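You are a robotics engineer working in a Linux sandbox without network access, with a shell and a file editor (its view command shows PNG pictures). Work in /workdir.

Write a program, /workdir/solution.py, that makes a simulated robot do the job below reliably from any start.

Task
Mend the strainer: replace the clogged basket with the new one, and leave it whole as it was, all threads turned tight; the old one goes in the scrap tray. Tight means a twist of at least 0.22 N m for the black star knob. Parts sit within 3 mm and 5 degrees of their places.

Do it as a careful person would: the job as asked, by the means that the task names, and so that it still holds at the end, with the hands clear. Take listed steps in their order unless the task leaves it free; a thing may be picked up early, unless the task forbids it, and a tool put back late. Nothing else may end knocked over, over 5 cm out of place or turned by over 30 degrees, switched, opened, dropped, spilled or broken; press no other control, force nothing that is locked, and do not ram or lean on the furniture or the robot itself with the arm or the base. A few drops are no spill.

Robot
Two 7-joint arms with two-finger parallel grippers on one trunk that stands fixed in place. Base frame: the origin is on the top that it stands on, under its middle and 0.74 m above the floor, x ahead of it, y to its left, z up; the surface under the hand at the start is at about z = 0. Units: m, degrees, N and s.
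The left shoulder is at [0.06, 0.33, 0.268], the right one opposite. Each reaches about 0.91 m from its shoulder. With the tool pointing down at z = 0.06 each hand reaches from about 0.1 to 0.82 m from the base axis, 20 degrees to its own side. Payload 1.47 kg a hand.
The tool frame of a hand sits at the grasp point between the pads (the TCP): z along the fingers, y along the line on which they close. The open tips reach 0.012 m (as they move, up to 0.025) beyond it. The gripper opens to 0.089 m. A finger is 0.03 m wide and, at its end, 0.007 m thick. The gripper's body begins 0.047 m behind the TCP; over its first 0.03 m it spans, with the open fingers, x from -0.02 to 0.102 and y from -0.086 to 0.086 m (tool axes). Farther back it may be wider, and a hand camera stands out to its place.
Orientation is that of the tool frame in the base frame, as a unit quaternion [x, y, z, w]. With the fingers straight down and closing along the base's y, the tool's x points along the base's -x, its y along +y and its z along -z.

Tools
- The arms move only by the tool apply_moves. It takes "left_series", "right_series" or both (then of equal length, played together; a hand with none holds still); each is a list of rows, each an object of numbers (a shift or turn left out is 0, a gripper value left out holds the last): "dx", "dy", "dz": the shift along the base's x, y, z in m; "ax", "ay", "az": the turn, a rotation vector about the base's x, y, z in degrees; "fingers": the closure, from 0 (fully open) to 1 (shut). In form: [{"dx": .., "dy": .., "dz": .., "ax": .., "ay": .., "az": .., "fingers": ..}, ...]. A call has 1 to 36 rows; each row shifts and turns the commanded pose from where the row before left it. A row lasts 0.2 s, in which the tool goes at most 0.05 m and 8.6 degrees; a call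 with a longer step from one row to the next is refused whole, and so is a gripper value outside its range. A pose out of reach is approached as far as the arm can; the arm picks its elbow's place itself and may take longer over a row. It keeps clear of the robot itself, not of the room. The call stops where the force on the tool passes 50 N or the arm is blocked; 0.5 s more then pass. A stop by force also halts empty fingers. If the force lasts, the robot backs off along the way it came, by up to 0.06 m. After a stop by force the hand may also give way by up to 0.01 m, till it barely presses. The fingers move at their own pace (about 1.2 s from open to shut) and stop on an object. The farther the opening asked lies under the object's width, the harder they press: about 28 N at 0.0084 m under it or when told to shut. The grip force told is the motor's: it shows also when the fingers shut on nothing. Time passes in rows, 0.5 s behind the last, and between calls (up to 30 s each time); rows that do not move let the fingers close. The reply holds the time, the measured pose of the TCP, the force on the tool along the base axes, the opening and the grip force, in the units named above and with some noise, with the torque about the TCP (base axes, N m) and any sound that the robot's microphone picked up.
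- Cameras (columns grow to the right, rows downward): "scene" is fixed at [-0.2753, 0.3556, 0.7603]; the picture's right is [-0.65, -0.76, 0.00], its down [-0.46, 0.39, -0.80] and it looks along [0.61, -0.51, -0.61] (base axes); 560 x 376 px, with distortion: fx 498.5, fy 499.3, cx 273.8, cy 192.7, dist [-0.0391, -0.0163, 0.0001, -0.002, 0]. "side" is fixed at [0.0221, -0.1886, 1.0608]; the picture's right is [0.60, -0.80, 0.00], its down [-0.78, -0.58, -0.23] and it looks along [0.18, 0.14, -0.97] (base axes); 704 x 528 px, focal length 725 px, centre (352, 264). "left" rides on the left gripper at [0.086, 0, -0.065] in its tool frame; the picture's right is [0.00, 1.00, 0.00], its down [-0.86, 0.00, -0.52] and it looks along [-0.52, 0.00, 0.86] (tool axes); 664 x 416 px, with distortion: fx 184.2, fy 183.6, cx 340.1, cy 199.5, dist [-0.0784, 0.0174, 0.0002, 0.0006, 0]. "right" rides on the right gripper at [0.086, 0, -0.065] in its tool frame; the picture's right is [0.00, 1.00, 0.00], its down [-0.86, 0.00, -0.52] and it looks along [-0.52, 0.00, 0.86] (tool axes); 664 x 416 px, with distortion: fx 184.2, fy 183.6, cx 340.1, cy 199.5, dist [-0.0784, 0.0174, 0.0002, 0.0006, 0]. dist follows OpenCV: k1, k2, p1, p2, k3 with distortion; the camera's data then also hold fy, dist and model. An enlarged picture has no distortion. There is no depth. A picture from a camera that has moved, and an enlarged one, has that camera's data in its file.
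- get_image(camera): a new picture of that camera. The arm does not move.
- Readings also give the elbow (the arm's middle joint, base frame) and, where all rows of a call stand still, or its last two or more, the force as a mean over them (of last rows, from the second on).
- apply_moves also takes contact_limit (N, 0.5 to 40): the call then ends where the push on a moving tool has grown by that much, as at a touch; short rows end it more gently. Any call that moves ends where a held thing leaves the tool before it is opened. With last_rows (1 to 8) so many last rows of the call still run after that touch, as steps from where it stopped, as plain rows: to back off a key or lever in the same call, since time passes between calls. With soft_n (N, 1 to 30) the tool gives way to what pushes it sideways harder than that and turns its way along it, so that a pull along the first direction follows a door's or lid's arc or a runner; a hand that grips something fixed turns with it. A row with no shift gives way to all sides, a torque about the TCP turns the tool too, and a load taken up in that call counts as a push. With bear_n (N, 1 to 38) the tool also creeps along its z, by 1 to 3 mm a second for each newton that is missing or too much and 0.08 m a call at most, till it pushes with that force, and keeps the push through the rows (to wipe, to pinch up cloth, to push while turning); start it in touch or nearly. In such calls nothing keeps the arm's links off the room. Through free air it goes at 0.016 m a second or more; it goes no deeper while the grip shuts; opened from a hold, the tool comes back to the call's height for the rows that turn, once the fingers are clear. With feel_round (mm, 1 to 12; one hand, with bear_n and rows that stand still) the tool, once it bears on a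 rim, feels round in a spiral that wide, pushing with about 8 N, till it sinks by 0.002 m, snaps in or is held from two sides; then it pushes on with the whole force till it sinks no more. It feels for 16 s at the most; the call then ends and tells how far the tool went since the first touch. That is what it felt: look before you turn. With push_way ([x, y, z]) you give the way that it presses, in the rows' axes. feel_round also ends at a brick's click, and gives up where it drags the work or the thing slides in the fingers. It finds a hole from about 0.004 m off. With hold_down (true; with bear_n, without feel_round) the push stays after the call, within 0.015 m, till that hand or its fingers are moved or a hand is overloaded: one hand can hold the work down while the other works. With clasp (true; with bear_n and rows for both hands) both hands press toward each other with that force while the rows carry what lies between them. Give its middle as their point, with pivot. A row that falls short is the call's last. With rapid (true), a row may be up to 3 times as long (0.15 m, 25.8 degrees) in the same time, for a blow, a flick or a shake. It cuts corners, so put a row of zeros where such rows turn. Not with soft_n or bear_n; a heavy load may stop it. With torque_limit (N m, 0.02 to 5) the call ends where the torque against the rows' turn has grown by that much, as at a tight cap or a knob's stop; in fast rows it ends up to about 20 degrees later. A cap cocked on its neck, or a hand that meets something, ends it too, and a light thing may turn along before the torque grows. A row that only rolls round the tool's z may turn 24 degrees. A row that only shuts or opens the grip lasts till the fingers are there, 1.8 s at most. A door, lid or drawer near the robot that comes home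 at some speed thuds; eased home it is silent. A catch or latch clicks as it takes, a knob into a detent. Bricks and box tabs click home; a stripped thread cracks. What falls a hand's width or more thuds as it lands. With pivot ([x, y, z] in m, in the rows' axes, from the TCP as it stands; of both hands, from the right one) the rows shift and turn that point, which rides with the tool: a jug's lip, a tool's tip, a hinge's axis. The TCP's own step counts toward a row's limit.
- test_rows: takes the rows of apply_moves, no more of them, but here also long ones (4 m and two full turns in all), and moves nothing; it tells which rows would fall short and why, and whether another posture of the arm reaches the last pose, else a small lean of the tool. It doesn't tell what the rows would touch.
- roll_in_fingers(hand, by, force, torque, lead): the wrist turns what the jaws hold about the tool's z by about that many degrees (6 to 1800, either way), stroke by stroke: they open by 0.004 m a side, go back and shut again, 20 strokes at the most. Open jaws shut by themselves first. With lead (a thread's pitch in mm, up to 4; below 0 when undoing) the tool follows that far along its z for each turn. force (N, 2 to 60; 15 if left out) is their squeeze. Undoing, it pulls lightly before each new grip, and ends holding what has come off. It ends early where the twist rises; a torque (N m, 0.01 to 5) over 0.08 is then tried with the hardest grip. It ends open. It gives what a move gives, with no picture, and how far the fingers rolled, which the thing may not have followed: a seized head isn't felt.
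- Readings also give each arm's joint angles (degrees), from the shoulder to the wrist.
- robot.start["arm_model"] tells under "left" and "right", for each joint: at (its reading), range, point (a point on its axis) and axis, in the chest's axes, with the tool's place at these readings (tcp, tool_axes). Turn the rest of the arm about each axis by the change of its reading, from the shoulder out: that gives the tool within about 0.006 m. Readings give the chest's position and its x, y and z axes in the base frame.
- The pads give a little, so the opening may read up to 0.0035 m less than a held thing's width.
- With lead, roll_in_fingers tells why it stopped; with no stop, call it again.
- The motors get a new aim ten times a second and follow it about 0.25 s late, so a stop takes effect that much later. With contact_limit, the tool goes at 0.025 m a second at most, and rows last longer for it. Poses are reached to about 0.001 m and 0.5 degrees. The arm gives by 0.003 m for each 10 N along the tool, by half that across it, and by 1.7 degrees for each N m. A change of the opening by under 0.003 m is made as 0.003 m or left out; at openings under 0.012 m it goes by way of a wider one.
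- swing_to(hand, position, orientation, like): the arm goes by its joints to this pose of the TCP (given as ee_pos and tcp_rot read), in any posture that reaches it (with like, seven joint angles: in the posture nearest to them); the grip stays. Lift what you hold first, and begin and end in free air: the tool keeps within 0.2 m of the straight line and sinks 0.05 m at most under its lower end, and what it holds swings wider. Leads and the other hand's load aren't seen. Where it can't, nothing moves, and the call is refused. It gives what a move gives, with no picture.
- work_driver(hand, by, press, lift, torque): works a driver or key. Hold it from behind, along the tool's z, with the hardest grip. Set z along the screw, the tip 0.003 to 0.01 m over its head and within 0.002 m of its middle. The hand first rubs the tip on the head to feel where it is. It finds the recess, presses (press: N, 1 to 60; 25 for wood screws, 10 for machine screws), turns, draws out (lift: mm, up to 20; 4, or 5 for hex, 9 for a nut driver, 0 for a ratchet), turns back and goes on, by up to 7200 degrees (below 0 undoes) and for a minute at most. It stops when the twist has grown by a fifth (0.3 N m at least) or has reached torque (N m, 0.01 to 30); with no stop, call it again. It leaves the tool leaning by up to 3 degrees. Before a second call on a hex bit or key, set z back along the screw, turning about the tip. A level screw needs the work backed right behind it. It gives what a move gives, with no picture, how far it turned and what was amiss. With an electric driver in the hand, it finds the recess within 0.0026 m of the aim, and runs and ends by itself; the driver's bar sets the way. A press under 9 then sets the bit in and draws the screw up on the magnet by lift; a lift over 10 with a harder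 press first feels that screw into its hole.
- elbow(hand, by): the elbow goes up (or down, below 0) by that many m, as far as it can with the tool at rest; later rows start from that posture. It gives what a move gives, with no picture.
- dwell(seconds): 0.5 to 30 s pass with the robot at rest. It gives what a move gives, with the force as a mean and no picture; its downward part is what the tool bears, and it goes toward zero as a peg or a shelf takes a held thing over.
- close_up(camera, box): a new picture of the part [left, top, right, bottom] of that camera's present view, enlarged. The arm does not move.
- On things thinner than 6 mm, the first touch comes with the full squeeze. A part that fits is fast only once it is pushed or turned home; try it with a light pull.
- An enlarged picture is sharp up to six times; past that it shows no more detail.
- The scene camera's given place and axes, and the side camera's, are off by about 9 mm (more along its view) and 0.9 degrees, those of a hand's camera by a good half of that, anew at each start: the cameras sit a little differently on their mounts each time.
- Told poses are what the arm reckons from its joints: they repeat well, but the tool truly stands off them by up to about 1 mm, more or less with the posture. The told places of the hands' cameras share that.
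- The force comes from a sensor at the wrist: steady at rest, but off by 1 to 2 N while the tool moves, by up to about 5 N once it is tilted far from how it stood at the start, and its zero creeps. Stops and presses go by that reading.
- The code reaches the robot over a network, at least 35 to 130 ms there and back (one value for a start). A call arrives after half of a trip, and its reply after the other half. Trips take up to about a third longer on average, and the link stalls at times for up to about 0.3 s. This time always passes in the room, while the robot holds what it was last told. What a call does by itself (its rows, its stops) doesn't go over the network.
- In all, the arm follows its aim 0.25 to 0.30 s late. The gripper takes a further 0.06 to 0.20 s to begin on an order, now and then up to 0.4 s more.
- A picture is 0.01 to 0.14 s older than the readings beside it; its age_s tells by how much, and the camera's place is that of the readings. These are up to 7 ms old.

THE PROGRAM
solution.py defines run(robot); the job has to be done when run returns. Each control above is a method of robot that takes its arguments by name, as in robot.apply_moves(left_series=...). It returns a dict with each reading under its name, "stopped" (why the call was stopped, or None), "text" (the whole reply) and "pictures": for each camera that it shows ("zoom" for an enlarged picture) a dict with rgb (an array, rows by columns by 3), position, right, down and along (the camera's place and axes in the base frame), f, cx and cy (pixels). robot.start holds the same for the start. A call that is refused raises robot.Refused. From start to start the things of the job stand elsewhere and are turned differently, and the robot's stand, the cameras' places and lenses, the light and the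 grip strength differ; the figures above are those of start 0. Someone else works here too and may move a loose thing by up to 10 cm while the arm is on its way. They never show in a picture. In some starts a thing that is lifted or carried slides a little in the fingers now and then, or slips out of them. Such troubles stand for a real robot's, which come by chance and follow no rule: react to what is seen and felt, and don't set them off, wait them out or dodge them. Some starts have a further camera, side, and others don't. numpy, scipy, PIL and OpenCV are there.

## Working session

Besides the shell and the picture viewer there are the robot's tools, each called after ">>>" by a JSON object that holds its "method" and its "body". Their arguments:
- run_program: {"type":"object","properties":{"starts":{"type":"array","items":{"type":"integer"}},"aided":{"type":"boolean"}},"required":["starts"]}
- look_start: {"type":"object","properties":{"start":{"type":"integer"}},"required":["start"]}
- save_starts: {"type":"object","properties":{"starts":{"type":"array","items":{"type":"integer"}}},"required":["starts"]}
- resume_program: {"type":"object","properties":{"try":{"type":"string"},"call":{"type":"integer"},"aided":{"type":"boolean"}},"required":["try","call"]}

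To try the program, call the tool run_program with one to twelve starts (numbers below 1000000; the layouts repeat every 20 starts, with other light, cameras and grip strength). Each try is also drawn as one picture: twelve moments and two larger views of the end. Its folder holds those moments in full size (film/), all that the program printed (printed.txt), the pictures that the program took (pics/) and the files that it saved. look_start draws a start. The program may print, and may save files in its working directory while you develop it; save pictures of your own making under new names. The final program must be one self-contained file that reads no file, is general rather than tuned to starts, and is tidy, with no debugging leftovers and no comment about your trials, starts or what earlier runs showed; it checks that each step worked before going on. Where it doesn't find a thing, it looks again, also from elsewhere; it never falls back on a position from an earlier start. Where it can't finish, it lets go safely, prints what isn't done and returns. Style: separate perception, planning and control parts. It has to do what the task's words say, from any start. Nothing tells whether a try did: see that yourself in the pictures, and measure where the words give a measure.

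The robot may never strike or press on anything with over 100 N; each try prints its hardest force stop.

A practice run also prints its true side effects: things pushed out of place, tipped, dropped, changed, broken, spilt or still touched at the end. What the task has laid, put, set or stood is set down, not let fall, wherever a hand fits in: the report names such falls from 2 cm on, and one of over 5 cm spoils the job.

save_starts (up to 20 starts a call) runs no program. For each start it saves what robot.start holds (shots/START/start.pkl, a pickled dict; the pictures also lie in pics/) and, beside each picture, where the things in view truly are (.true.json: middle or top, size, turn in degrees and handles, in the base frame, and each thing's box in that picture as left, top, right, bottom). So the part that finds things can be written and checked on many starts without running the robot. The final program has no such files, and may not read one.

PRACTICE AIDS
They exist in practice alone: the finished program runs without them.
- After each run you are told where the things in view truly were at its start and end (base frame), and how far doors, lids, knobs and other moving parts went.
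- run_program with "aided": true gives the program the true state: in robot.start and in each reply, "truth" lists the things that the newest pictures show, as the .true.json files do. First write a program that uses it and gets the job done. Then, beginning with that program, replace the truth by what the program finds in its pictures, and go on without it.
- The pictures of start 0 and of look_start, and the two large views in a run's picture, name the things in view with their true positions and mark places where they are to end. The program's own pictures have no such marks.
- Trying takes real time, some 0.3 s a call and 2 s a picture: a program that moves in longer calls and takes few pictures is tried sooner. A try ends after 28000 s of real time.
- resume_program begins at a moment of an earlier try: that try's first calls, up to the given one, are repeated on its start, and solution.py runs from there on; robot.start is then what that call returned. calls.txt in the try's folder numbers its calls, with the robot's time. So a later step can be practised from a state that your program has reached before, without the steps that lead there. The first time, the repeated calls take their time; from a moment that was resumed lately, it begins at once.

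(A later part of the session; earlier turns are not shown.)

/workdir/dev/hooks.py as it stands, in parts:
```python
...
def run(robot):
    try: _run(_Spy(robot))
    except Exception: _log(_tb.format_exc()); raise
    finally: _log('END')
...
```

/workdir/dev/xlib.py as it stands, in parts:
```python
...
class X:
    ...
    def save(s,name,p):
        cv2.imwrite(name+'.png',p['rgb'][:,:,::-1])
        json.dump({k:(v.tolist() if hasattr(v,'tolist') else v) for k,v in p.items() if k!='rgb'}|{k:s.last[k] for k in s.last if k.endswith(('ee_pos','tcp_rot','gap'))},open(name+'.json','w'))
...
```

>>> {"method": "run_program", "body": {"starts": [0,1,4,5,7,9,11,13], "aided": true}}

```text
start 0: the program crashed; ended at 419 s after 271 calls; force stops 0; side effects: none; picture: runs/015_start0/film.png
truly, at the start (base frame, m): new basket middle [0.293, 0.031, 0.036], turned 72.0 degrees; bell cover middle [0.148, 0.007, 0.098], turned -45.0 degrees; yellow clamp bar middle [0.148, 0.007, 0.158], turned -45.0 degrees; black star knob middle [0.103, 0.052, 0.175], turned -45.0 degrees; black star knob middle [0.194, -0.038, 0.175], turned -45.0 degrees; scrap tray top [0.403, -0.219, 0.004], turned -45.0 degrees; leaflet middle [0.417, 0.198, 0.133], turned -63.0 degrees; scrap tray middle [0.403, -0.219, 0.02], turned -45.0 degrees
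truly, at the end (base frame, m): new basket middle [0.293, 0.031, 0.036], turned 72.0 degrees; bell cover middle [0.148, 0.007, 0.098], turned -45.0 degrees; yellow clamp bar middle [-0.163, 0.205, 0.006], turned 30.0 degrees; black star knob middle [0.19, 0.134, 0.011], turned 74.0 degrees; black star knob middle [0.318, -0.077, 0.011], turned 114.0 degrees; scrap tray top [0.403, -0.219, 0.004], turned -45.0 degrees; red-plugged valve body middle [-0.153, 0.045, 0.027], turned -32.0 degrees; leaflet middle [0.417, 0.198, 0.133], turned -63.0 degrees
Traceback (most recent call last):
  File "solution.py", line 1858, in run
    try: _run(_Spy(robot))
         ~~~~^^^^^^^^^^^^^
  File "solution.py", line 1900, in _run
    for p in parts: w.take_off(p)
                    ~~~~~~~~~~^^^
  File "solution.py", line 1835, in g
    try: r = f(self, *a, **k)
             ~^^^^^^^^^^^^^^^
  File "solution.py", line 1732, in take_off
    self.keep_trying(self.advance, part, TableGoal(self.scene, part, [self.main]))
    ~~~~~~~~~~~~~~~~^^^^^^^^^^^^^^^^^^^^^^^^^^^^^^^^^^^^^^^^^^^^^^^^^^^^^^^^^^^^^^
  File "solution.py", line 1445, in keep_trying
    if step(*arguments):
       ~~~~^^^^^^^^^^^^
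  File "solution.py", line 1645, in advance
    self.fetch(part, goal)
    ~~~~~~~~~~^^^^^^^^^^^^
  File "solution.py", line 1835, in g
    try: r = f(self, *a, **k)
             ~^^^^^^^^^^^^^^^
  File "solution.py", line 1586, in fetch
    raise Trouble(f'the {part.name} is out of reach')
<run_path>.Trouble: the bell cover is out of reach

start 1: the program crashed; ended at 514 s after 257 calls; force stops 0; side effects: none; picture: runs/015_start1/film.png
truly, at the start (base frame, m): new basket middle [0.151, -0.197, 0.036], turned 54.0 degrees; bell cover middle [0.26, -0.15, 0.098], turned -90.0 degrees; yellow clamp bar middle [0.26, -0.15, 0.158], turned -90.0 degrees; black star knob middle [0.26, -0.086, 0.175], turned -90.0 degrees; black star knob middle [0.26, -0.214, 0.175], turned -90.0 degrees; scrap tray top [0.28, -0.49, 0.004], turned -90.0 degrees; leaflet middle [0.513, -0.054, 0.133], turned -92.0 degrees
truly, at the end (base frame, m): new basket middle [0.151, -0.197, 0.036], turned 54.0 degrees; bell cover middle [0.261, -0.15, 0.098], turned -91.0 degrees; yellow clamp bar middle [0.242, 0.171, 0.006], turned -105.0 degrees; black star knob middle [0.198, 0.059, 0.011], turned 112.0 degrees; black star knob middle [0.379, -0.351, 0.011], turned -158.0 degrees; scrap tray top [0.28, -0.49, 0.004], turned -90.0 degrees; leaflet middle [0.513, -0.054, 0.133], turned -92.0 degrees
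Traceback (most recent call last):
  File "solution.py", line 1858, in run
    try: _run(_Spy(robot))
         ~~~~^^^^^^^^^^^^^
  File "solution.py", line 1900, in _run
    for p in parts: w.take_off(p)
                    ~~~~~~~~~~^^^
  File "solution.py", line 1835, in g
    try: r = f(self, *a, **k)
             ~^^^^^^^^^^^^^^^
  File "solution.py", line 1732, in take_off
    self.keep_trying(self.advance, part, TableGoal(self.scene, part, [self.main]))
    ~~~~~~~~~~~~~~~~^^^^^^^^^^^^^^^^^^^^^^^^^^^^^^^^^^^^^^^^^^^^^^^^^^^^^^^^^^^^^^
  File "solution.py", line 1443, in keep_trying
    self.search(self.missing[-1])
    ~~~~~~~~~~~^^^^^^^^^^^^^^^^^^
  File "solution.py", line 1894, in _checked_search
    raise Trouble('gone')
<run_path>.Trouble: gone

start 4: the program crashed; ended at 371 s after 223 calls; force stops 12, the hardest at 76 N; side effects: strainer knob is still touched; picture: runs/015_start4/film.png
truly, at the start (base frame, m): new basket middle [0.502, 0.174, 0.036], turned 94.0 degrees; bell cover middle [0.5, -0.01, 0.098], turned 180.0 degrees; yellow clamp bar middle [0.5, -0.01, 0.158], turned 180.0 degrees; black star knob middle [0.564, -0.01, 0.175], turned -180.0 degrees; black star knob middle [0.436, -0.01, 0.175], turned -180.0 degrees; scrap tray top [0.16, -0.03, 0.004], turned 180.0 degrees; leaflet middle [0.514, -0.257, 0.076], turned 161.0 degrees
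truly, at the end (base frame, m): new basket middle [0.502, 0.174, 0.036], turned 94.0 degrees; bell cover middle [0.5, -0.01, 0.098], turned 180.0 degrees; yellow clamp bar middle [0.5, -0.01, 0.158], turned -180.0 degrees; black star knob middle [0.553, -0.207, 0.116], turned 146.0 degrees; black star knob middle [0.339, 0.07, 0.011], turned 43.0 degrees; scrap tray top [0.16, -0.03, 0.004], turned 180.0 degrees; leaflet middle [0.382, -0.357, 0.076], turned 179.0 degrees; red-plugged valve body middle [0.74, 0.176, 0.027], turned -167.0 degrees; scrap tray middle [0.16, -0.03, 0.02], turned 180.0 degrees
Traceback (most recent call last):
  File "solution.py", line 1858, in run
    try: _run(_Spy(robot))
         ~~~~^^^^^^^^^^^^^
  File "solution.py", line 1900, in _run
    for p in parts: w.take_off(p)
                    ~~~~~~~~~~^^^
  File "solution.py", line 1835, in g
    try: r = f(self, *a, **k)
             ~^^^^^^^^^^^^^^^
  File "solution.py", line 1732, in take_off
    self.keep_trying(self.advance, part, TableGoal(self.scene, part, [self.main]))
    ~~~~~~~~~~~~~~~~^^^^^^^^^^^^^^^^^^^^^^^^^^^^^^^^^^^^^^^^^^^^^^^^^^^^^^^^^^^^^^
  File "solution.py", line 1452, in keep_trying
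    raise Trouble(last or 'it was tried too often')
<run_path>.Trouble: stopped in row 2 (right hand): the force on the tool passed its limit at 63 N (the readings are from after the stop); the commanded pose is now the measured one

start 5: the program crashed; ended at 529 s after 250 calls; force stops 0; side effects: none; picture: runs/015_start5/film.png
truly, at the start (base frame, m): new basket middle [0.244, 0.096, 0.036], turned 46.0 degrees; bell cover middle [0.361, 0.205, 0.098], turned -135.0 degrees; yellow clamp bar middle [0.361, 0.205, 0.158], turned -135.0 degrees; black star knob middle [0.406, 0.25, 0.175], turned -135.0 degrees; black star knob middle [0.315, 0.16, 0.175], turned -135.0 degrees; scrap tray top [0.134, -0.05, 0.004], turned -135.0 degrees; red-plugged valve body middle [0.399, 0.506, 0.027], turned -122.0 degrees; leaflet middle [0.563, 0.019, 0.133], turned -127.0 degrees
truly, at the end (base frame, m): new basket middle [0.244, 0.096, 0.036], turned 46.0 degrees; bell cover middle [0.361, 0.204, 0.098], turned -136.0 degrees; yellow clamp bar middle [0.574, 0.359, 0.006], turned -135.0 degrees; black star knob middle [0.431, 0.36, 0.011], turned 53.0 degrees; black star knob middle [0.317, 0.022, 0.011], turned 130.0 degrees; scrap tray top [0.134, -0.05, 0.004], turned -135.0 degrees; leaflet middle [0.563, 0.019, 0.133], turned -127.0 degrees; red-plugged valve body middle [0.399, 0.506, 0.027], turned -122.0 degrees
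Traceback (most recent call last):
  File "solution.py", line 1858, in run
    try: _run(_Spy(robot))
         ~~~~^^^^^^^^^^^^^
  File "solution.py", line 1900, in _run
    for p in parts: w.take_off(p)
                    ~~~~~~~~~~^^^
  File "solution.py", line 1835, in g
    try: r = f(self, *a, **k)
             ~^^^^^^^^^^^^^^^
  File "solution.py", line 1732, in take_off
    self.keep_trying(self.advance, part, TableGoal(self.scene, part, [self.main]))
    ~~~~~~~~~~~~~~~~^^^^^^^^^^^^^^^^^^^^^^^^^^^^^^^^^^^^^^^^^^^^^^^^^^^^^^^^^^^^^^
  File "solution.py", line 1443, in keep_trying
    self.search(self.missing[-1])
    ~~~~~~~~~~~^^^^^^^^^^^^^^^^^^
  File "solution.py", line 1894, in _checked_search
    raise Trouble('gone')
<run_path>.Trouble: gone

start 7: the program ran to its end; ended at 2281 s after 1203 calls; force stops 0; side effects: none; picture: runs/015_start7/film.png
truly, at the start (base frame, m): new basket middle [0.186, -0.146, 0.036], turned 99.0 degrees; bell cover middle [0.31, -0.1, 0.098], turned -90.0 degrees; yellow clamp bar middle [0.31, -0.1, 0.158], turned -90.0 degrees; black star knob middle [0.31, -0.036, 0.175], turned -90.0 degrees; black star knob middle [0.31, -0.164, 0.175], turned -90.0 degrees; scrap tray top [0.33, -0.44, 0.004], turned -90.0 degrees; leaflet middle [0.522, 0.015, 0.133], turned -90.0 degrees; scrap tray middle [0.33, -0.44, 0.02], turned -90.0 degrees
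truly, at the end (base frame, m): new basket middle [0.117, -0.125, 0.023], turned 72.0 degrees; magnet plug middle [0.292, 0.181, 0.017], turned -90.0 degrees; bell cover middle [0.171, 0.001, 0.054], turned -120.0 degrees; yellow clamp bar middle [0.502, -0.342, 0.006], turned -120.0 degrees; black star knob middle [0.33, 0.063, 0.011], turned -83.0 degrees; black star knob middle [0.389, -0.28, 0.011], turned -118.0 degrees; clogged basket middle [0.31, -0.1, 0.066], turned -90.0 degrees; scrap tray top [0.33, -0.44, 0.004], turned -90.0 degrees; leaflet middle [0.522, 0.015, 0.133], turned -90.0 degrees; red-plugged valve body middle [0.124, 0.14, 0.027], turned -77.0 degrees

start 9: the program ran to its end; ended at 2581 s after 1196 calls; force stops 0; side effects: none; picture: runs/015_start9/film.png
truly, at the start (base frame, m): new basket middle [0.004, -0.223, 0.036], turned 40.0 degrees; bell cover middle [0.21, -0.1, 0.098], turned -90.0 degrees; yellow clamp bar middle [0.21, -0.1, 0.158], turned -90.0 degrees; black star knob middle [0.21, -0.036, 0.175], turned -90.0 degrees; black star knob middle [0.21, -0.164, 0.175], turned -90.0 degrees; scrap tray top [0.26, -0.338, 0.004], turned -23.0 degrees; leaflet middle [0.535, -0.109, 0.133], turned -100.0 degrees
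truly, at the end (base frame, m): new basket middle [-0.034, -0.18, 0.036], turned -122.0 degrees; magnet plug middle [0.351, -0.042, 0.018], turned 105.0 degrees; bell cover middle [0.185, 0.082, 0.054], turned -81.0 degrees; yellow clamp bar middle [0.429, 0.238, 0.006], turned -94.0 degrees; black star knob middle [0.332, 0.143, 0.011], turned -23.0 degrees; black star knob middle [0.312, 0.037, 0.011], turned 30.0 degrees; clogged basket middle [0.21, -0.1, 0.066], turned -90.0 degrees; scrap tray top [0.26, -0.344, 0.004], turned -22.0 degrees; red-plugged valve body middle [0.024, 0.14, 0.027], turned -77.0 degrees; leaflet middle [0.535, -0.109, 0.133], turned -100.0 degrees

start 11: the program ran to its end; ended at 1852 s after 1602 calls; force stops 0; side effects: none; picture: runs/015_start11/film.png
truly, at the start (base frame, m): new basket middle [0.665, -0.04, 0.036], turned 168.0 degrees; bell cover middle [0.5, -0.01, 0.098], turned 180.0 degrees; yellow clamp bar middle [0.5, -0.01, 0.158], turned 180.0 degrees; black star knob middle [0.564, -0.01, 0.175], turned -180.0 degrees; black star knob middle [0.436, -0.01, 0.175], turned -180.0 degrees; scrap tray top [0.16, -0.03, 0.004], turned 180.0 degrees
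truly, at the end (base frame, m): new basket middle [0.753, -0.085, 0.036], turned -109.0 degrees; magnet plug middle [0.268, 0.105, 0.018], turned 180.0 degrees; bell cover middle [0.36, -0.113, 0.036], turned 162.0 degrees; yellow clamp bar middle [0.318, 0.195, 0.006], turned 179.0 degrees; black star knob middle [0.437, 0.112, 0.011], turned -82.0 degrees; black star knob middle [0.342, 0.048, 0.011], turned 51.0 degrees; clogged basket middle [0.5, -0.01, 0.066], turned 180.0 degrees; scrap tray top [0.16, -0.03, 0.004], turned 180.0 degrees; scrap tray middle [0.16, -0.03, 0.02], turned 180.0 degrees; leaflet middle [0.634, -0.212, 0.133], turned -179.0 degrees

start 13: the program crashed; ended at 726 s after 479 calls; force stops 0; side effects: none; picture: runs/015_start13/film.png
truly, at the start (base frame, m): new basket middle [0.701, 0.107, 0.036], turned 78.0 degrees; bell cover middle [0.5, 0.01, 0.098], turned 0.0 degrees; yellow clamp bar middle [0.5, 0.01, 0.158], turned 0.0 degrees; black star knob middle [0.436, 0.01, 0.175], turned 0.0 degrees; black star knob middle [0.564, 0.01, 0.175], turned 0.0 degrees; scrap tray top [0.84, 0.03, 0.004], turned 0.0 degrees; leaflet middle [0.444, 0.36, 0.133], turned -10.0 degrees; red-plugged valve body middle [0.26, -0.176, 0.027], turned 13.0 degrees
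truly, at the end (base frame, m): new basket middle [0.701, 0.107, 0.036], turned 78.0 degrees; magnet plug middle [0.5, 0.01, 0.106], turned 0.0 degrees; bell cover middle [0.321, -0.051, 0.054], turned -45.0 degrees; yellow clamp bar middle [0.44, -0.17, 0.006], turned 0.0 degrees; black star knob middle [0.339, 0.07, 0.011], turned -122.0 degrees; black star knob middle [0.581, -0.129, 0.011], turned -122.0 degrees; clogged basket middle [0.5, 0.01, 0.066], turned 0.0 degrees; scrap tray top [0.84, 0.03, 0.004], turned 0.0 degrees; red-plugged valve body middle [0.26, -0.176, 0.027], turned 13.0 degrees; leaflet middle [0.444, 0.36, 0.133], turned -10.0 degrees; scrap tray middle [0.84, 0.03, 0.02], turned 0.0 degrees
Traceback (most recent call last):
  File "solution.py", line 1858, in run
    try: _run(_Spy(robot))
         ~~~~^^^^^^^^^^^^^
  File "solution.py", line 1900, in _run
    for p in parts: w.take_off(p)
                    ~~~~~~~~~~^^^
  File "solution.py", line 1835, in g
    try: r = f(self, *a, **k)
             ~^^^^^^^^^^^^^^^
  File "solution.py", line 1732, in take_off
    self.keep_trying(self.advance, part, TableGoal(self.scene, part, [self.main]))
    ~~~~~~~~~~~~~~~~^^^^^^^^^^^^^^^^^^^^^^^^^^^^^^^^^^^^^^^^^^^^^^^^^^^^^^^^^^^^^^
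  File "solution.py", line 1452, in keep_trying
    raise Trouble(last or 'it was tried too often')
<run_path>.Trouble: the magnet plug was not where it should be
```

```bash
cd /workdir && sed -i 's/except Exception: _log(_tb.format_exc()); raise/except Exception as e: _log(_tb.format_exc()); print("CRASH", repr(e)[:100])/' dev/hooks.py && cat > dev/lg.sh <<'E'
#!/bin/sh
# lg.sh run_start from to [width]
grep -v '   ~' /workdir/runs/$1/log.txt | awk -v a=$2 -v b=$3 '$1+0>=a && $1+0<=b && $1 ~ /^[0-9]+$/' | grep -v 'changed by as much' | sed 's/  */ /g; s/the commanded pose.*//; s/right hand/RH/; s/left hand/LH/' | cut -c1-${4:-150}
E
chmod +x dev/lg.sh; echo S0; dev/lg.sh 015_start0 140 260 190 | awk '!/test_rows/ || c++<4' | tail -22; echo S1; dev/lg.sh 015_start1 160 200 | grep -v cand | head -24; echo S13;  dev/lg.sh 015_start13 195 250 | grep -v cand| head -24
```

```text
S0
 214 378.6 grips right 0.0s [(0.1, 135, 0), (0.2, -45, 0)]
 218 382.4 at right [0.1482 0.0079 0.2118] yaw 135 lean 0 cost 0.1
 219 384.9 felt False dz -0.4 [0.4 0.1 1.1]
 220 384.9 rest bar 0.79 [0.1476 0.0071 0.1517] yaw 134 tilt 0 err [-0.4 0.1 -0.3] ttilt 0
 221 386.9 gap 0.03
 221 386.9 set_down TableGoal
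 222 386.9 . test_rows | RH would fall short: row 9, 10, 11, 12, 13, 14, 15, 16, 17, 18, 19, 20, 21, 22 (row 9: the arm would meet the other arm; short by 0.004 m and 0.0 degrees; another
 223 386.9 . test_rows | RH would fall short: row 10, 11, 12, 13, 14, 15, 16, 17, 18 (row 10: the arm would meet the other arm; short by 0.014 m and 0.0 degrees; another posture of the ar
 224 386.9 . test_rows | RH would fall short: row 8, 9, 10, 11, 12, 13, 14, 15, 16, 17, 18, 19, 20, 21 (row 8: the arm would meet the other arm; short by 0.007 m and 1.0 degrees; another 
 225 386.9 . test_rows | RH would fall short: row 11, 12, 13, 14, 15, 16, 17, 18, 19, 20, 21 (row 11: the arm would meet the other arm; short by 0.005 m and 0.0 degrees; another posture o
 240 398.8 at right [-0.1637 0.2048 0.0516] yaw -150 lean 0 cost 2.6
 241 398.8 held bar 0.90 moved [0.1 0.7 0.3] lean 0.2 err [-0.5 0.7 -0.3] ttilt 1
 245 402.6 at right [-0.1638 0.205 0.0523] yaw -150 lean 0 cost 2.6
 246 405.2 felt True dz 3.2 [ 0.6 -0.2 -0.5]
 246 405.2 let_go clamp bar
 251 410.1 at right [-0.163 0.2045 0.0586] yaw -150 lean 0 cost 0.0
 252 410.1 rest bar 0.86 [-0.1639 0.205 -0.0001] yaw -150 tilt 0 err [-0.9 0. -0.1] ttilt 0
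 252 410.1 take_off bell cover
 252 410.1 fetch bell cover TableGoal
 252 410.1 grips right 0.0s [(0.2, 0, 0), (1.5, 90, 0), (3.0, -180, 0)]
 260 415.5 . apply_moves stopped in row 14 (LH): the arm was blocked (arm near the other arm); 
 260 415.5 !! Setback stopped in row 14 (LH): the arm was blocked (arm near the other arm); 
S1
 163 313.0 at right [0.2618 0.0312 0.053 ] yaw 120 lean -0 cost 0.8
 164 313.0 held knob 0.58 moved [ 0.7 0.7 -0. ] lean 0.1 err [-0. 0.1 -0.5] ttilt 0
 168 316.8 at right [0.2608 0.0295 0.0525] yaw 120 lean -0 cost 0.8
 169 319.2 felt True dz 3.4 [0.1 0.6 0.5]
 169 319.2 let_go second knob
 174 324.0 at right [0.2616 0.0295 0.0684] yaw 120 lean 0 cost 0.0
 175 324.0 rest knob 0.65 [0.2616 0.0311 0. ] yaw 112 tilt 0 err [-0.4 0.1 0. ] ttilt 0
 175 324.0 take_off clamp bar
 175 324.0 fetch clamp bar TableGoal
 175 324.0 grips right 0.0s [(0.1, 90, 0), (0.3, -90, 0)]
 179 329.5 at right [ 0.2605 -0.1491 0.211 ] yaw 90 lean 0 cost 0.1
 180 329.5 rest bar 0.84 [ 0.2603 -0.1493 0.152 ] yaw 90 tilt 0 err [0.3 0.7 0. ] ttilt 0
 180 329.5 grips right 0.0s [(0.1, 90, 0), (0.3, -90, 0)]
 184 333.0 at right [ 0.2604 -0.1495 0.2119] yaw 90 lean -0 cost 0.1
 185 335.5 felt False dz -0.7 [0.2 0.9 0.1]
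 186 335.5 rest bar 0.85 [ 0.2604 -0.1492 0.152 ] yaw 90 tilt 0 err [0.4 0.8 0. ] ttilt 0
 187 337.1 gap 0.03
 187 337.1 set_down TableGoal
 191 345.0 at right [0.2428 0.1706 0.0513] yaw 75 lean 0 cost 1.9
 192 345.0 held bar 0.82 moved [-0.1 0.3 2.3] lean 0.1 err [ 0.1 0.2 -0.4] ttilt 0
 196 348.6 at right [0.2423 0.1708 0.0531] yaw 75 lean 0 cost 1.9
 197 351.0 felt True dz 3.9 [-0.4 0.6 -1.7]
 197 351.0 let_go clamp bar
 200 354.1 at right [0.2422 0.1713 0.0597] yaw 75 lean 0 cost 0.0
S13
 197 368.2 at right [ 0.4403 -0.1704 0.0506] yaw -180 lean 0 cost 1.5
 198 370.7 felt True dz 4.7 [ 0.6 0. -1. ]
 198 370.7 let_go clamp bar
 203 375.7 at right [ 0.4405 -0.1713 0.0598] yaw 180 lean -0 cost 0.0
 204 375.7 rest bar 0.87 [ 0.4411 -0.1699 0.0001] yaw 180 tilt 0 err [1.1 0.1 0.1] ttilt 0
 204 375.7 take_off bell cover
 204 375.7 fetch bell cover TableGoal
 204 375.7 grips right 0.0s [(0.0, 45, 0), (0.2, -45, 0), (0.2, 135, 0)]
 208 383.3 at right [0.5014 0.0102 0.2002] yaw 135 lean 0 cost 0.2
 209 383.3 rest bell 0.83 [0.5006 0.01 0.044 ] yaw -0 tilt 0 err [0.6 0. 0. ] ttilt 0
 209 383.3 grips right 0.0s [(0.0, 45, 0), (0.2, -45, 0), (0.2, 135, 0)]
 212 386.3 at right [0.5007 0.0103 0.1893] yaw 135 lean 0 cost 0.2
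 213 390.7 felt False dz -0.5 [0.8 0.1 0.7]
 214 390.7 rest bell 0.53 [0.5009 0.0101 0.0441] yaw -1 tilt 0 err [0.9 0.1 0.1] ttilt 0
 215 393.0 gap 0.0697
 215 393.0 set_down TableGoal
 219 401.2 at right [ 0.3202 -0.0499 0.1004] yaw 90 lean 0 cost 1.3
 220 401.2 held bell 0.62 moved [ 0.6 0.4 -0.1] lean 0.1 err [0.4 0.7 0.6] ttilt 0
 224 405.4 at right [ 0.3207 -0.0504 0.1009] yaw 90 lean -0 cost 1.3
 225 408.0 felt True dz 4.0 [ 0.7 0. -2.7]
 225 408.0 let_go bell cover
 228 411.4 at right [ 0.3208 -0.0507 0.1245] yaw 90 lean 0 cost 0.0
 229 411.4 rest bell 0.70 [ 0.3211 -0.0501 0.0002] yaw 89 tilt 0 err [0.1 0.9 0.2] ttilt 0
 229 411.4 take_off magnet plug
```

```bash
cd /workdir && echo S4; dev/lg.sh 015_start4 0 25 | grep -v cand; dev/lg.sh 015_start4 100 140 | head -16; python3 - <<'E'
from PIL import Image
M=Image.new('RGB',(1360,900))
for i,s in enumerate((0,4,9,11)):
    g=Image.open(f'runs/015_start{s}/ground.png'); M.paste(g,(i*340,0))
    f=Image.open(f'runs/015_start{s}/film.png').crop((0,600,640,1000)).resize((480,300)); 
    if i<2: M.paste(f,(0,300+300*i)); M.paste(Image.open(f'runs/015_start{s}/film.png').crop((640,600,1280,1000)).resize((480,300)),(480,300+300*i))
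    else: M.paste(f.resize((400,250)),(960,300+300*(i-2)))
M.save('v/t.png')
E
```

```text
S4
 4 7.4 main right
 5 20.9 calibrate
 9 26.4 at right [ 0.4937 -0.0134 0.3008] yaw -44 lean -0 cost 0.7
 15 31.5 at right [ 0.4942 -0.0129 0.2996] yaw 36 lean 0 cost 0.0
 21 36.5 at right [ 0.4934 -0.0127 0.2999] yaw 117 lean 0 cost 0.7
 23 36.5 calib 0.64 [ 0.4991 -0.0079 0. ] yaw 0 tilt 0 [ 0.5 2. -8.7] err [-0.9 2.1 0. ] ttilt 0
 23 36.5 take_off first knob
 23 36.5 unscrew first knob
 101 187.2 at right [ 0.5628 -0.0075 0.2326] yaw -59 lean 0 cost 0.0
 102 187.2 rest knob 0.63 [ 0.5632 -0.0081 0.164 ] yaw 0 tilt 0 err [-0.8 1.9 0. ] ttilt 0
 106 190.5 at right [ 0.5627 -0.0077 0.2326] yaw -60 lean -0 cost 0.0
 107 193.3 felt False dz -0.1 [0.3 0.3 0.1]
 108 193.3 rest knob 0.65 [ 0.5631 -0.0086 0.1641] yaw 0 tilt 0 err [-0.9 1.4 0.1] ttilt 0
 109 195.1 gap 0.034
 109 195.1 stroke [-60. 240.]
```

View /workdir/v/t.png

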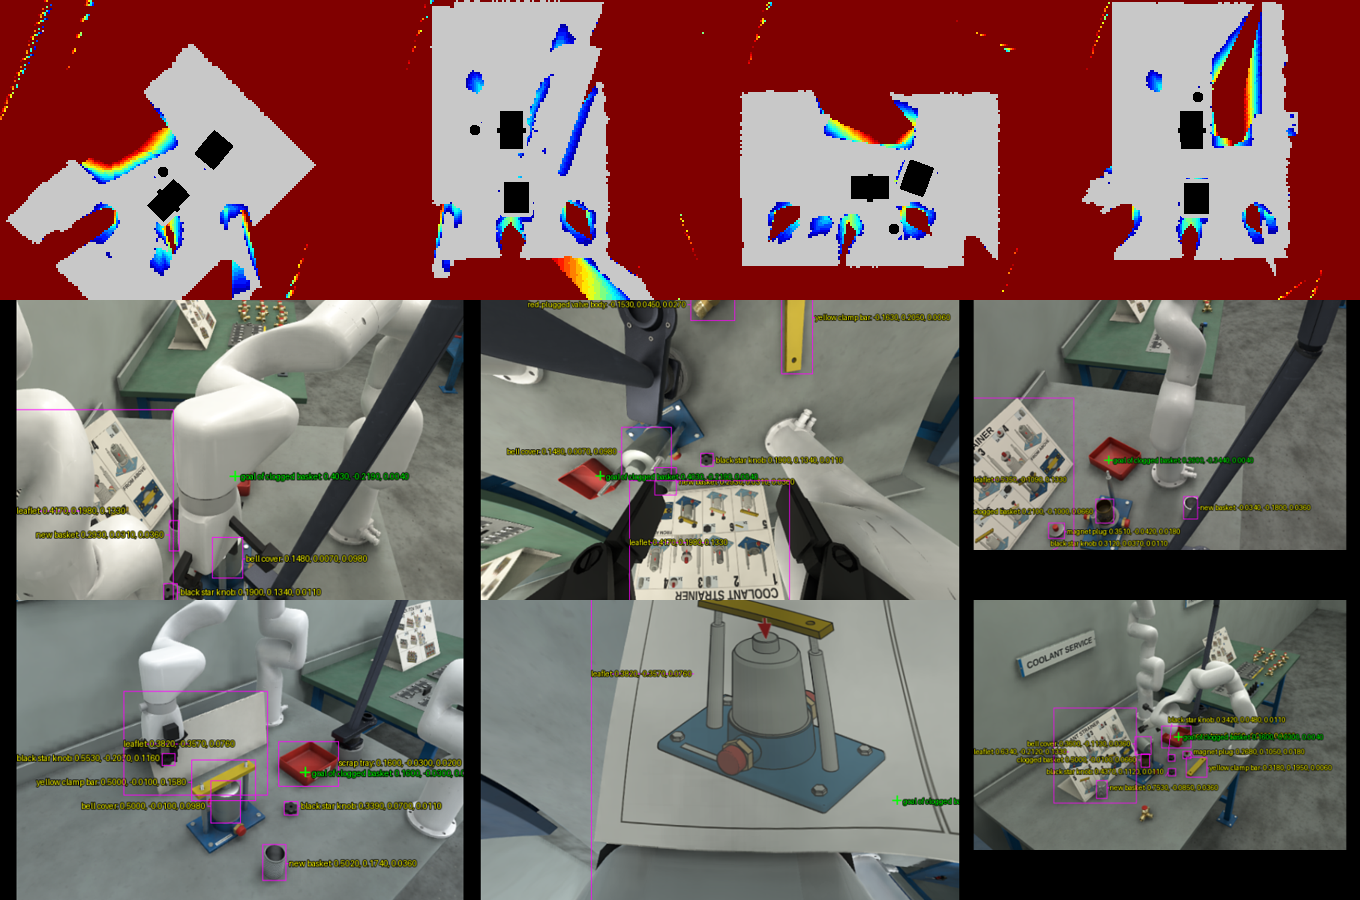

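```bash
cd /workdir && echo S1; dev/lg.sh 015_start1 204 260 | grep -v -E 'cand|grips' | head -22; echo S5; dev/lg.sh 015_start5 190 250 | grep -v -E 'cand|grips' | tail -22|head -14; echo S13;  dev/lg.sh 015_start13 229 265 | grep -v -E 'cand|grips' | head -16; for s in 7 9 11; do echo S$s; grep -E 'DROP|SEARCH|RECOV|GAVE' runs/015_start$s/log.txt | sed 's/  */ /g' | cut -d' ' -f2,4- | cut -c1-90 | awk '/DROP/{printf "\n"} {printf "%s; ", $0}' | cut -c1-330; done
```

```text
S1
 205 360.9 at right [ 0.2605 -0.1496 0.2003] yaw 45 lean 0 cost 0.2
 206 360.9 rest bell 0.79 [ 0.26 -0.1495 0.044 ] yaw 90 tilt 0 err [-0. 0.5 -0. ] ttilt 0
 210 364.4 at right [ 0.2605 -0.1493 0.1894] yaw 45 lean -0 cost 0.2
 211 368.6 felt False dz -0.1 [0.2 0.4 0.1]
 212 368.6 rest bell 0.57 [ 0.2599 -0.1499 0.044 ] yaw 91 tilt 0 err [-0.1 0.1 0. ] ttilt 0
 213 370.8 gap 0.0695
 213 370.8 set_down TableGoal
 215 372.4 . apply_moves stopped in row 5 (RH): the held thing left the tool; 
 215 372.4 !! Lost the bell cover was not where it should be
 222 379.4 at right [ 0.2598 -0.1493 0.3001] yaw 42 lean -1 cost 0.0
 224 379.4 rest bell 0.86 [ 0.2609 -0.1492 0.044 ] yaw 91 tilt 0 err [-0.1 0.8 -0. ] ttilt 0
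 224 379.4 rest bell 0.64 [ 0.2639 -0.1472 0.052 ] yaw 90 tilt 0 err [2.9 2.8 8. ] ttilt 0
 224 379.4 rest bell 0.51 [ 0.2656 -0.1444 0.0579] yaw 91 tilt 0 err [ 4.6 5.6 13.9] ttilt 0
 224 379.4 rest bell 0.38 [ 0.2624 -0.1481 0.069 ] yaw 90 tilt 0 err [ 1.4 1.9 25. ] ttilt 0
 225 379.4 identify bell 0.14 [ 0.3219 -0.1017 0.0351] yaw 104 tilt 90 err [113.2 61.7 -62.8] ttilt 0
 226 379.4 identify bell 0.22 [ 0.2082 -0.1813 0.0363] yaw -64 tilt 91 err [-101.6 -54.4 -62.3] ttilt 0
 227 379.4 identify bell 0.36 [ 0.2559 -0.0602 0.0341] yaw 175 tilt 87 err [ -4.3 143.7 -61.5] ttilt 0
 228 379.4 identify bell 0.15 [ 0.3638 -0.2833 -0. ] yaw -0 tilt 0 err [ 102.8 -133.3 -44. ] ttilt 0
 228 379.4 sight 15s [(0.86, 0), (0.64, 0), (0.51, 0), (0.38, 0), (0.06, 90), (0.2, 91), (0.36, 87), (0.15, 0)] truth [([0.261, -0.15, 0.098], 0)]
 228 379.4 SEARCH bell cover not in view 0.86
 232 401.2 at right [ 0.2598 -0.1485 0.3002] yaw 172 lean -0 cost 0.3
 234 401.2 rest bell 0.73 [ 0.2609 -0.1486 0.044 ] yaw 88 tilt 0 err [-0.1 1.4 -0. ] ttilt 0
S5
 238 459.5 rest bell 0.45 [0.3555 0.2011 0.058 ] yaw 47 tilt 0 err [-5.5 -2.9 14. ] ttilt 0
 238 459.5 rest bell 0.37 [0.3557 0.2028 0.069 ] yaw 46 tilt 0 err [-5.3 -1.2 25. ] ttilt 0
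 239 459.5 identify bell 0.16 [ 0.4191 -0.091 0.0361] yaw 25 tilt 90 err [ 80.3 -344.2 -62.1] ttilt 0
 240 459.5 identify bell 0.42 [0.2428 0.0717 0.0379] yaw 138 tilt 92 err [-79.9 -94.4 -62. ] ttilt 0
 241 459.5 identify bell 0.17 [0.3645 0.1294 0.0371] yaw 42 tilt 90 err [ 39.4 -114.9 -61.3] ttilt 0
 242 459.5 identify bell 0.19 [0.2673 0.0876 0.0336] yaw 40 tilt 87 err [ -56.1 -155. -62. ] ttilt 0
 242 459.5 sight 59s [(0.78, 0), (0.55, 0), (0.45, 0), (0.37, 0), (0.0, 90), (0.42, 92), (0.1, 90), (0.19, 87)] truth [([0.361, 0.204, 0.098], 0)]
 242 459.5 SEARCH bell cover not in view 0.78
 244 495.9 at left [0.491 0.2448 0.3001] yaw -93 lean 0 cost 3.3
 246 495.9 rest bell 0.81 [0.3618 0.2042 0.044 ] yaw 44 tilt 0 err [ 0.8 0.2 -0. ] ttilt 0
 246 495.9 rest bell 0.54 [0.3668 0.2028 0.0519] yaw 45 tilt 0 err [ 5.8 -1.2 7.9] ttilt 0
 246 495.9 rest bell 0.43 [0.3703 0.201 0.0579] yaw 45 tilt 0 err [ 9.3 -3. 13.9] ttilt 0
 246 495.9 rest bell 0.35 [0.3719 0.1965 0.069 ] yaw 44 tilt 0 err [10.9 -7.5 25. ] ttilt 0
 247 495.9 identify bell 0.75 [-0.1129 0.3334 0.036 ] yaw -16 tilt 90 err [-489. 77.6 -62.1] ttilt 0
S13
 229 411.4 rest bell 0.70 [ 0.3211 -0.0501 0.0002] yaw 89 tilt 0 err [0.1 0.9 0.2] ttilt 0
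 229 411.4 take_off magnet plug
 229 411.4 fetch magnet plug TableGoal
 233 418.3 at right [0.5008 0.0101 0.2144] yaw 45 lean 0 cost 0.0
 234 418.3 rest plug 0.78 [0.5006 0.0103 0.088 ] yaw -0 tilt 0 err [ 0.6 0.3 -0.5] ttilt 0
 238 422.1 at right [0.5006 0.0091 0.1909] yaw 45 lean 0 cost 0.0
 239 425.8 felt False dz 0.6 [0.8 0. 0.5]
 240 425.8 rest plug 0.33 [0.5005 0.0102 0.0879] yaw 0 tilt 0 err [ 0.5 0.2 -0.6] ttilt 0
 240 425.8 !! Lost the magnet plug was not where it should be
 248 434.9 at right [0.5011 0.0109 0.3002] yaw 37 lean 0 cost 0.0
 250 434.9 rest plug 0.88 [0.5008 0.0102 0.088 ] yaw 0 tilt 0 err [ 0.8 0.2 -0.5] ttilt 0
 250 434.9 rest plug 0.77 [0.5034 0.0121 0.096 ] yaw -0 tilt 0 err [3.4 2.1 7.5] ttilt 0
 250 434.9 rest plug 0.65 [0.5054 0.0134 0.102 ] yaw 1 tilt 0 err [ 5.4 3.4 13.5] ttilt 0
 250 434.9 rest plug 0.53 [0.5091 0.0162 0.113 ] yaw 1 tilt 0 err [ 9.1 6.2 24.5] ttilt 0
 251 434.9 identify plug 0.15 [ 0.4704 -0.0574 0.0284] yaw -131 tilt 130 err [-29.8 -54. -88.8] ttilt 0
 252 434.9 identify plug 0.14 [ 0.5071 -0.0524 -0. ] yaw -0 tilt 0 err [ 7.1 -62.4 -88.5] ttilt 0
S7
197 SEARCH clamp bar ok 0.89 [ 0.31 -0.1 0.158] tilt 0 from 0.001; 
293 DROP new basket 0.08; 306 SEARCH new basket missed 0.32 [ 0.117 -0.125 0.023] tilt 90 from 0.048; 315 SEARCH new basket ok 0.59 [ 0.117 -0.125 0.023] tilt 90 from 0.048; 360 SEARCH new basket ok 0.41 [ 0.117 -0.125 0.023] tilt 90 from 0.037; 386 SEARCH new basket ok 0.56 [ 0.117 -0.125 0.023] tilt 90 from 0.038; 411 SEARCH n
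683 DROP clamp bar 0.06; 693 SEARCH clamp bar missed 0.00 [ 0.502 -0.342 0.006] tilt 0 from 0.024; 699 SEARCH clamp bar missed 0.00 [ 0.502 -0.342 0.006] tilt 0 from 0.024; 700 RECOVERED clamp bar 12; 
714 DROP second knob 0.1; 726 SEARCH second knob missed 0.32 [0.31 0.296 0.011] tilt 180 from 0.229; 733 SEARCH second knob missed 0.34 [0.31 0.296 0.011] tilt 180 from 0.229; 757 SEARCH second knob missed 0.25 [0.31 0.296 0.011] tilt 180 from 0.001; 766 SEARCH second knob FALSE 0.44 [0.31 0.296 0.011] tilt 180 from 0.001; 793 S
S9

331 DROP new basket 0.08; 345 SEARCH new basket ok 0.64 [-0.077 -0.2 0.023] tilt 90 from 0.054; 466 SEARCH new basket missed 0.26 [-0.014 -0.213 0.023] tilt 90 from 0.045; 475 SEARCH new basket missed 0.31 [-0.014 -0.213 0.023] tilt 90 from 0.045; 499 SEARCH new basket missed 0.38 [-0.014 -0.213 0.023] tilt 90 from 0.034; 506 SE
695 DROP clamp bar 0.06; 706 SEARCH clamp bar missed 0.00 [0.429 0.238 0.006] tilt 0 from 0.024; 713 SEARCH clamp bar missed 0.00 [0.429 0.238 0.006] tilt 0 from 0.024; 714 RECOVERED clamp bar 14; 739 SEARCH second knob missed 0.35 [0.266 0.079 0.016] tilt 90 from 0.09; 742 SEARCH second knob missed 0.00 [0.266 0.079 0.016] tilt
939 DROP second knob 0.09; 952 SEARCH second knob missed 0.26 [ 0.263 -0.23 0.016] tilt 90 from 0.294; 960 SEARCH second knob missed 0.30 [ 0.263 -0.23 0.016] tilt 90 from 0.294; 983 SEARCH second knob FALSE 0.53 [ 0.263 -0.23 0.016] tilt 90 from 0.012; 990 SEARCH second knob FALSE 0.73 [ 0.263 -0.23 0.016] tilt 90 from 0.012; 1
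S11

288 DROP magnet plug 0.07; 302 SEARCH magnet plug ok 0.56 [0.268 0.102 0.018] tilt 0 from 0.034; 302 RECOVERED magnet plug 4; 
317 DROP first knob 0.13; 329 SEARCH first knob ok 0.62 [0.342 0.048 0.011] tilt 0 from 0.021; 329 RECOVERED first knob 4; 
344 DROP bell cover 0.11; 358 SEARCH bell cover ok 0.71 [ 0.339 -0.185 0.054] tilt 0 from 0.063; 358 RECOVERED bell cover 3; 382 SEARCH new basket FALSE 0.49 [0.697 0.032 0.036] tilt 0 from 0.078; 391 SEARCH new basket missed 0.24 [0.697 0.032 0.036] tilt 0 from 0.078; 410 SEARCH new basket FALSE 0.48 [0.697 0.032 0.036] tilt 0 
463 DROP new basket 0.12; 477 SEARCH new basket missed 0.17 [ 0.753 -0.085 0.036] tilt 180 from 0.145; 486 SEARCH new basket missed 0.29 [ 0.753 -0.085 0.036] tilt 180 from 0.145; 527 SEARCH new basket missed 0.14 [ 0.753 -0.085 0.036] tilt 180 from 0.004; 534 SEARCH new basket missed 0.24 [ 0.753 -0.085 0.036] tilt 180 from 0.0
606 DROP clamp bar 0.07; 619 SEARCH clamp bar missed 0.13 [0.318 0.195 0.006] tilt 0 from 0.027; 626 SEARCH clamp bar missed 0.04 [0.318 0.195 0.006] tilt 0 from 0.027; 627 RECOVERED clamp bar 13; 
643 DROP second knob 0.14; 652 SEARCH second knob missed 0.12 [0.306 0.134 0.011] tilt 180 from 0.134; 658 SEARCH second knob FALSE 0.50 [0.306 0.134 0.011] tilt 180 from 0.134; 697 SEARCH second knob FALSE 0.55 [0.444 0.113 0.016] tilt 90 from 0.013; 750 SEARCH second knob missed 0.18 [0.444 0.113 0.016] tilt 90 from 0.013; 793
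837 DROP magnet plug 0.06; 849 SEARCH magnet plug missed 0.26 [0.268 0.105 0.018] tilt 0 from 0.024; 902 SEARCH magnet plug missed 0.27 [0.268 0.105 0.018] tilt 0 from 0.024; 903 RECOVERED magnet plug 33; 984 SEARCH bell cover missed 0.28 [ 0.339 -0.185 0.054] tilt 0 from 0.003; 1492.9 bell cover FALSE 0.79 [ 0.339 -0.185 0.054]
```

```bash
cd /workdir && for d in runs/014_* runs/015_*; do echo -n "${d#runs/}: "; awk '/take_off|put_on|scrap|fetch/{w=$4" "$5} /left the tool/{printf "[%s %s t=%s row %s] ", $1, w, $2, $8}' $d/log.txt; echo; grep -E 'held' $d/log.txt | grep moved | sed 's/\[/ /g; s/\]/ /g' | awk '{for(i=1;i<=NF;i++) if($i=="moved" && ($(i+3)>2.5)) printf "   %s:%s", $4, $(i+3)} END{print ""}'; done; echo; dev/lg.sh 015_start7 180 197 | grep -v cand | head; dev/lg.sh 015_start7 315 365 | grep -v -E 'cand|identify' | head -24
```

```text
014_start3: [173 bell cover t=354.0 row 7] [401 bell cover t=656.0 row 7] 
   knob:3.   old:6.4
014_start5: [317 bell cover t=550.8 row 6] 
   bell:9.3   plug:6.3   bell:3.2   bar:3.6
015_start0: [200 clamp bar t=363.4 row 6] 

015_start1: [215 bell cover t=372.4 row 5] 

015_start11: 

015_start13: 

015_start4: 

015_start5: [209 bell cover t=385.0 row 5] 

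015_start7: [186 clamp bar t=335.7 row 5] 

015_start9: [638 new basket t=1139.7 row 9] [727 second knob t=1240.3 row 6] 


 181 330.1 at right [ 0.3102 -0.0984 0.2117] yaw 90 lean -0 cost 0.1
 182 332.5 felt False dz 0.3 [-0.5 -0.6 0. ]
 183 332.5 rest bar 0.84 [ 0.31 -0.0986 0.1519] yaw 90 tilt 0 err [ 0. 1.4 -0.1] ttilt 0
 184 334.2 gap 0.0299
 184 334.2 set_down TableGoal
 186 335.7 . apply_moves stopped in row 5 (RH): the held thing left the tool; 
 186 335.7 !! Lost the clamp bar was not where it should be
 195 345.0 at right [ 0.3095 -0.0993 0.3 ] yaw 43 lean 0 cost 0.0
 197 345.0 rest bar 0.89 [ 0.3099 -0.099 0.152 ] yaw 90 tilt 0 err [-0.1 1. -0. ] ttilt 0
 197 345.0 rest bar 0.65 [ 0.3117 -0.1 0.16 ] yaw 90 tilt 0 err [1.7 0. 8. ] ttilt 0
 315 496.4 sight 58s [(0.59, 90), (0.07, 180), (0.05, 92), (0.06, 180)] truth [([0.117, -0.125, 0.023], 90)]
 315 496.4 SEARCH new basket ok 0.59 [ 0.117 -0.125 0.023] tilt 90 from 0.048
 315 496.4 fetch new basket _Stand
 315 496.4 grips left 0.0s [(4.1, -19, -30), (5.6, -19, -15), (6.4, -19, 0)]
 319 537.1 at right [ 0.3304 -0.2965 0.4199] yaw -0 lean 0 cost 0.0
 321 542.9 calibrate
 325 550.0 at left [ 0.3096 -0.0978 0.2998] yaw -170 lean -0 cost 0.2
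 331 556.0 at left [ 0.3092 -0.0983 0.3 ] yaw -60 lean -0 cost 0.0
 337 561.8 at left [ 0.3095 -0.0987 0.2999] yaw 50 lean 0 cost 0.2
 339 561.8 calib 0.64 [ 0.309 -0.0999 0. ] yaw 91 tilt 0 [-7.3 4. 14.7] err [-200. 240.1 152. ] ttilt 0
 343 570.0 at left [ 0.1197 -0.1236 0.1016] yaw -19 lean -30 cost 4.1
 344 570.0 rest new basket 0.40 [ 0.078 -0.1153 0.02 ] yaw 76 tilt 90 err [-4.3 0.4 -3.2] ttilt 90
 344 570.0 !! Lost the new basket was not where it should be
 349 574.5 . test_rows | LH would fall short: row 2, 3, 4, 5, 6, 7 (row 2: the arm would meet the other arm; short by 0.013 m and 3.0 degrees; another
 350 574.5 . test_rows | LH would fall short: row 3, 4, 5, 6, 7 (row 3: the arm would meet the other arm; short by 0.029 m and 13.0 degrees; another p
 351 574.5 . test_rows | LH would fall short: row 4, 5, 6, 7, 8 (row 4: the arm would meet the other arm; short by 0.02 m and 4.0 degrees; another pos
 355 579.8 at left [ 0.1224 -0.0708 0.2995] yaw -87 lean -0 cost 1.9
 360 579.8 sight 14s [(0.41, 88), (0.0, 90), (0.05, 93), (0.04, 92)] truth [([0.117, -0.125, 0.023], 90)]
 360 579.8 SEARCH new basket ok 0.41 [ 0.117 -0.125 0.023] tilt 90 from 0.037
 360 579.8 fetch new basket _Stand
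 360 579.8 grips left 0.0s [(3.4, -24, -30), (3.9, -24, -15), (5.1, 156, 45)]
 364 600.0 at left [ 0.1199 -0.1253 0.0938] yaw -24 lean -30 cost 3.4
 365 600.0 rest new basket 0.45 [ 0.0807 -0.1143 0.0214] yaw 71 tilt 89 err [-1.9 -0. -1.1] ttilt 90
 365 600.0 grips left 0.0s [(3.1, -17, -30), (4.8, -17, -15), (5.2, -17, 0)]
```

```bash
cd /workdir && dev/lg.sh 015_start0 200 212 | grep -v -E 'cand|identify' | head -5; cat > solution.py <<'E'
def run(robot):
    def show(r):
        print(r['clock'], r['right_ee_pos'][2], r['right_finger_gap'], r['right_gripper_force'], r['right_wrist_force'], (r.get('stopped') or '')[:60], [t['centre'] for t in robot.get_image(camera='right').get('truth', []) if 'bar' in t['name']])
    show(robot.start)
    for i in range(5):
        show(robot.apply_moves(right_series=[{'dz': 0.018}]))
E
```

```text
 200 363.4 . apply_moves stopped in row 6 (RH): the held thing left the tool; 
 200 363.4 !! Lost the clamp bar was not where it should be
 207 371.8 at right [0.1762 0.0145 0.3002] yaw 71 lean 0 cost 0.0
 209 371.8 rest bar 0.86 [0.1474 0.0073 0.1519] yaw 134 tilt 0 err [-0.6 0.3 -0.1] ttilt 0
 209 371.8 rest bar 0.57 [0.147 0.013 0.1599] yaw 134 tilt 0 err [-1. 6. 7.9] ttilt 0
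```

>>> {"method": "resume_program", "body": {"try": "015_start7", "call": 184, "aided": true}}

```text
start 7: the program ran to its end; ended at 339 s after 11 calls; force stops 0; side effects: none; picture: runs/016_start7/film.png
truly, at the start (base frame, m): new basket middle [0.186, -0.146, 0.036], turned 99.0 degrees; bell cover middle [0.31, -0.1, 0.098], turned -90.0 degrees; yellow clamp bar middle [0.31, -0.1, 0.158], turned -90.0 degrees; black star knob middle [0.31, -0.036, 0.175], turned -90.0 degrees; black star knob middle [0.31, -0.164, 0.175], turned -90.0 degrees; scrap tray top [0.33, -0.44, 0.004], turned -90.0 degrees; leaflet middle [0.522, 0.015, 0.133], turned -90.0 degrees; scrap tray middle [0.33, -0.44, 0.02], turned -90.0 degrees
truly, at the end (base frame, m): new basket middle [0.186, -0.146, 0.036], turned 99.0 degrees; bell cover middle [0.31, -0.1, 0.098], turned -90.0 degrees; yellow clamp bar middle [0.31, -0.1, 0.158], turned -90.0 degrees; black star knob middle [0.29, 0.082, 0.011], turned 99.0 degrees; black star knob middle [0.389, -0.28, 0.011], turned -118.0 degrees; scrap tray top [0.33, -0.44, 0.004], turned -90.0 degrees; leaflet middle [0.522, 0.015, 0.133], turned -90.0 degrees; red-plugged valve body middle [0.124, 0.14, 0.027], turned -77.0 degrees; scrap tray middle [0.33, -0.44, 0.02], turned -90.0 degrees
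334.2 0.1791 0.0299 27.4 [0.8, 0.1, 0.1]  [[0.309, -0.1, 0.158]]
335.1 0.1971 0.0299 28.0 [-0.1, 0.0, -1.7]  [[0.309, -0.1, 0.176]]
336.2 0.2156 0.0 5.3 [0.0, -0.3, -0.2] stopped in row 1 (right hand): the held thing left the tool; [[0.31, -0.1, 0.158]]
337.1 0.2334 0.0 20.9 [0.2, -0.4, -0.3]  [[0.31, -0.1, 0.158]]
337.9 0.2513 0.0 21.2 [-0.2, -0.2, 0.2]  [[0.31, -0.1, 0.158]]
338.8 0.2694 0.0 21.2 [0.0, -0.4, 0.0]  [[0.31, -0.1, 0.158]]
```

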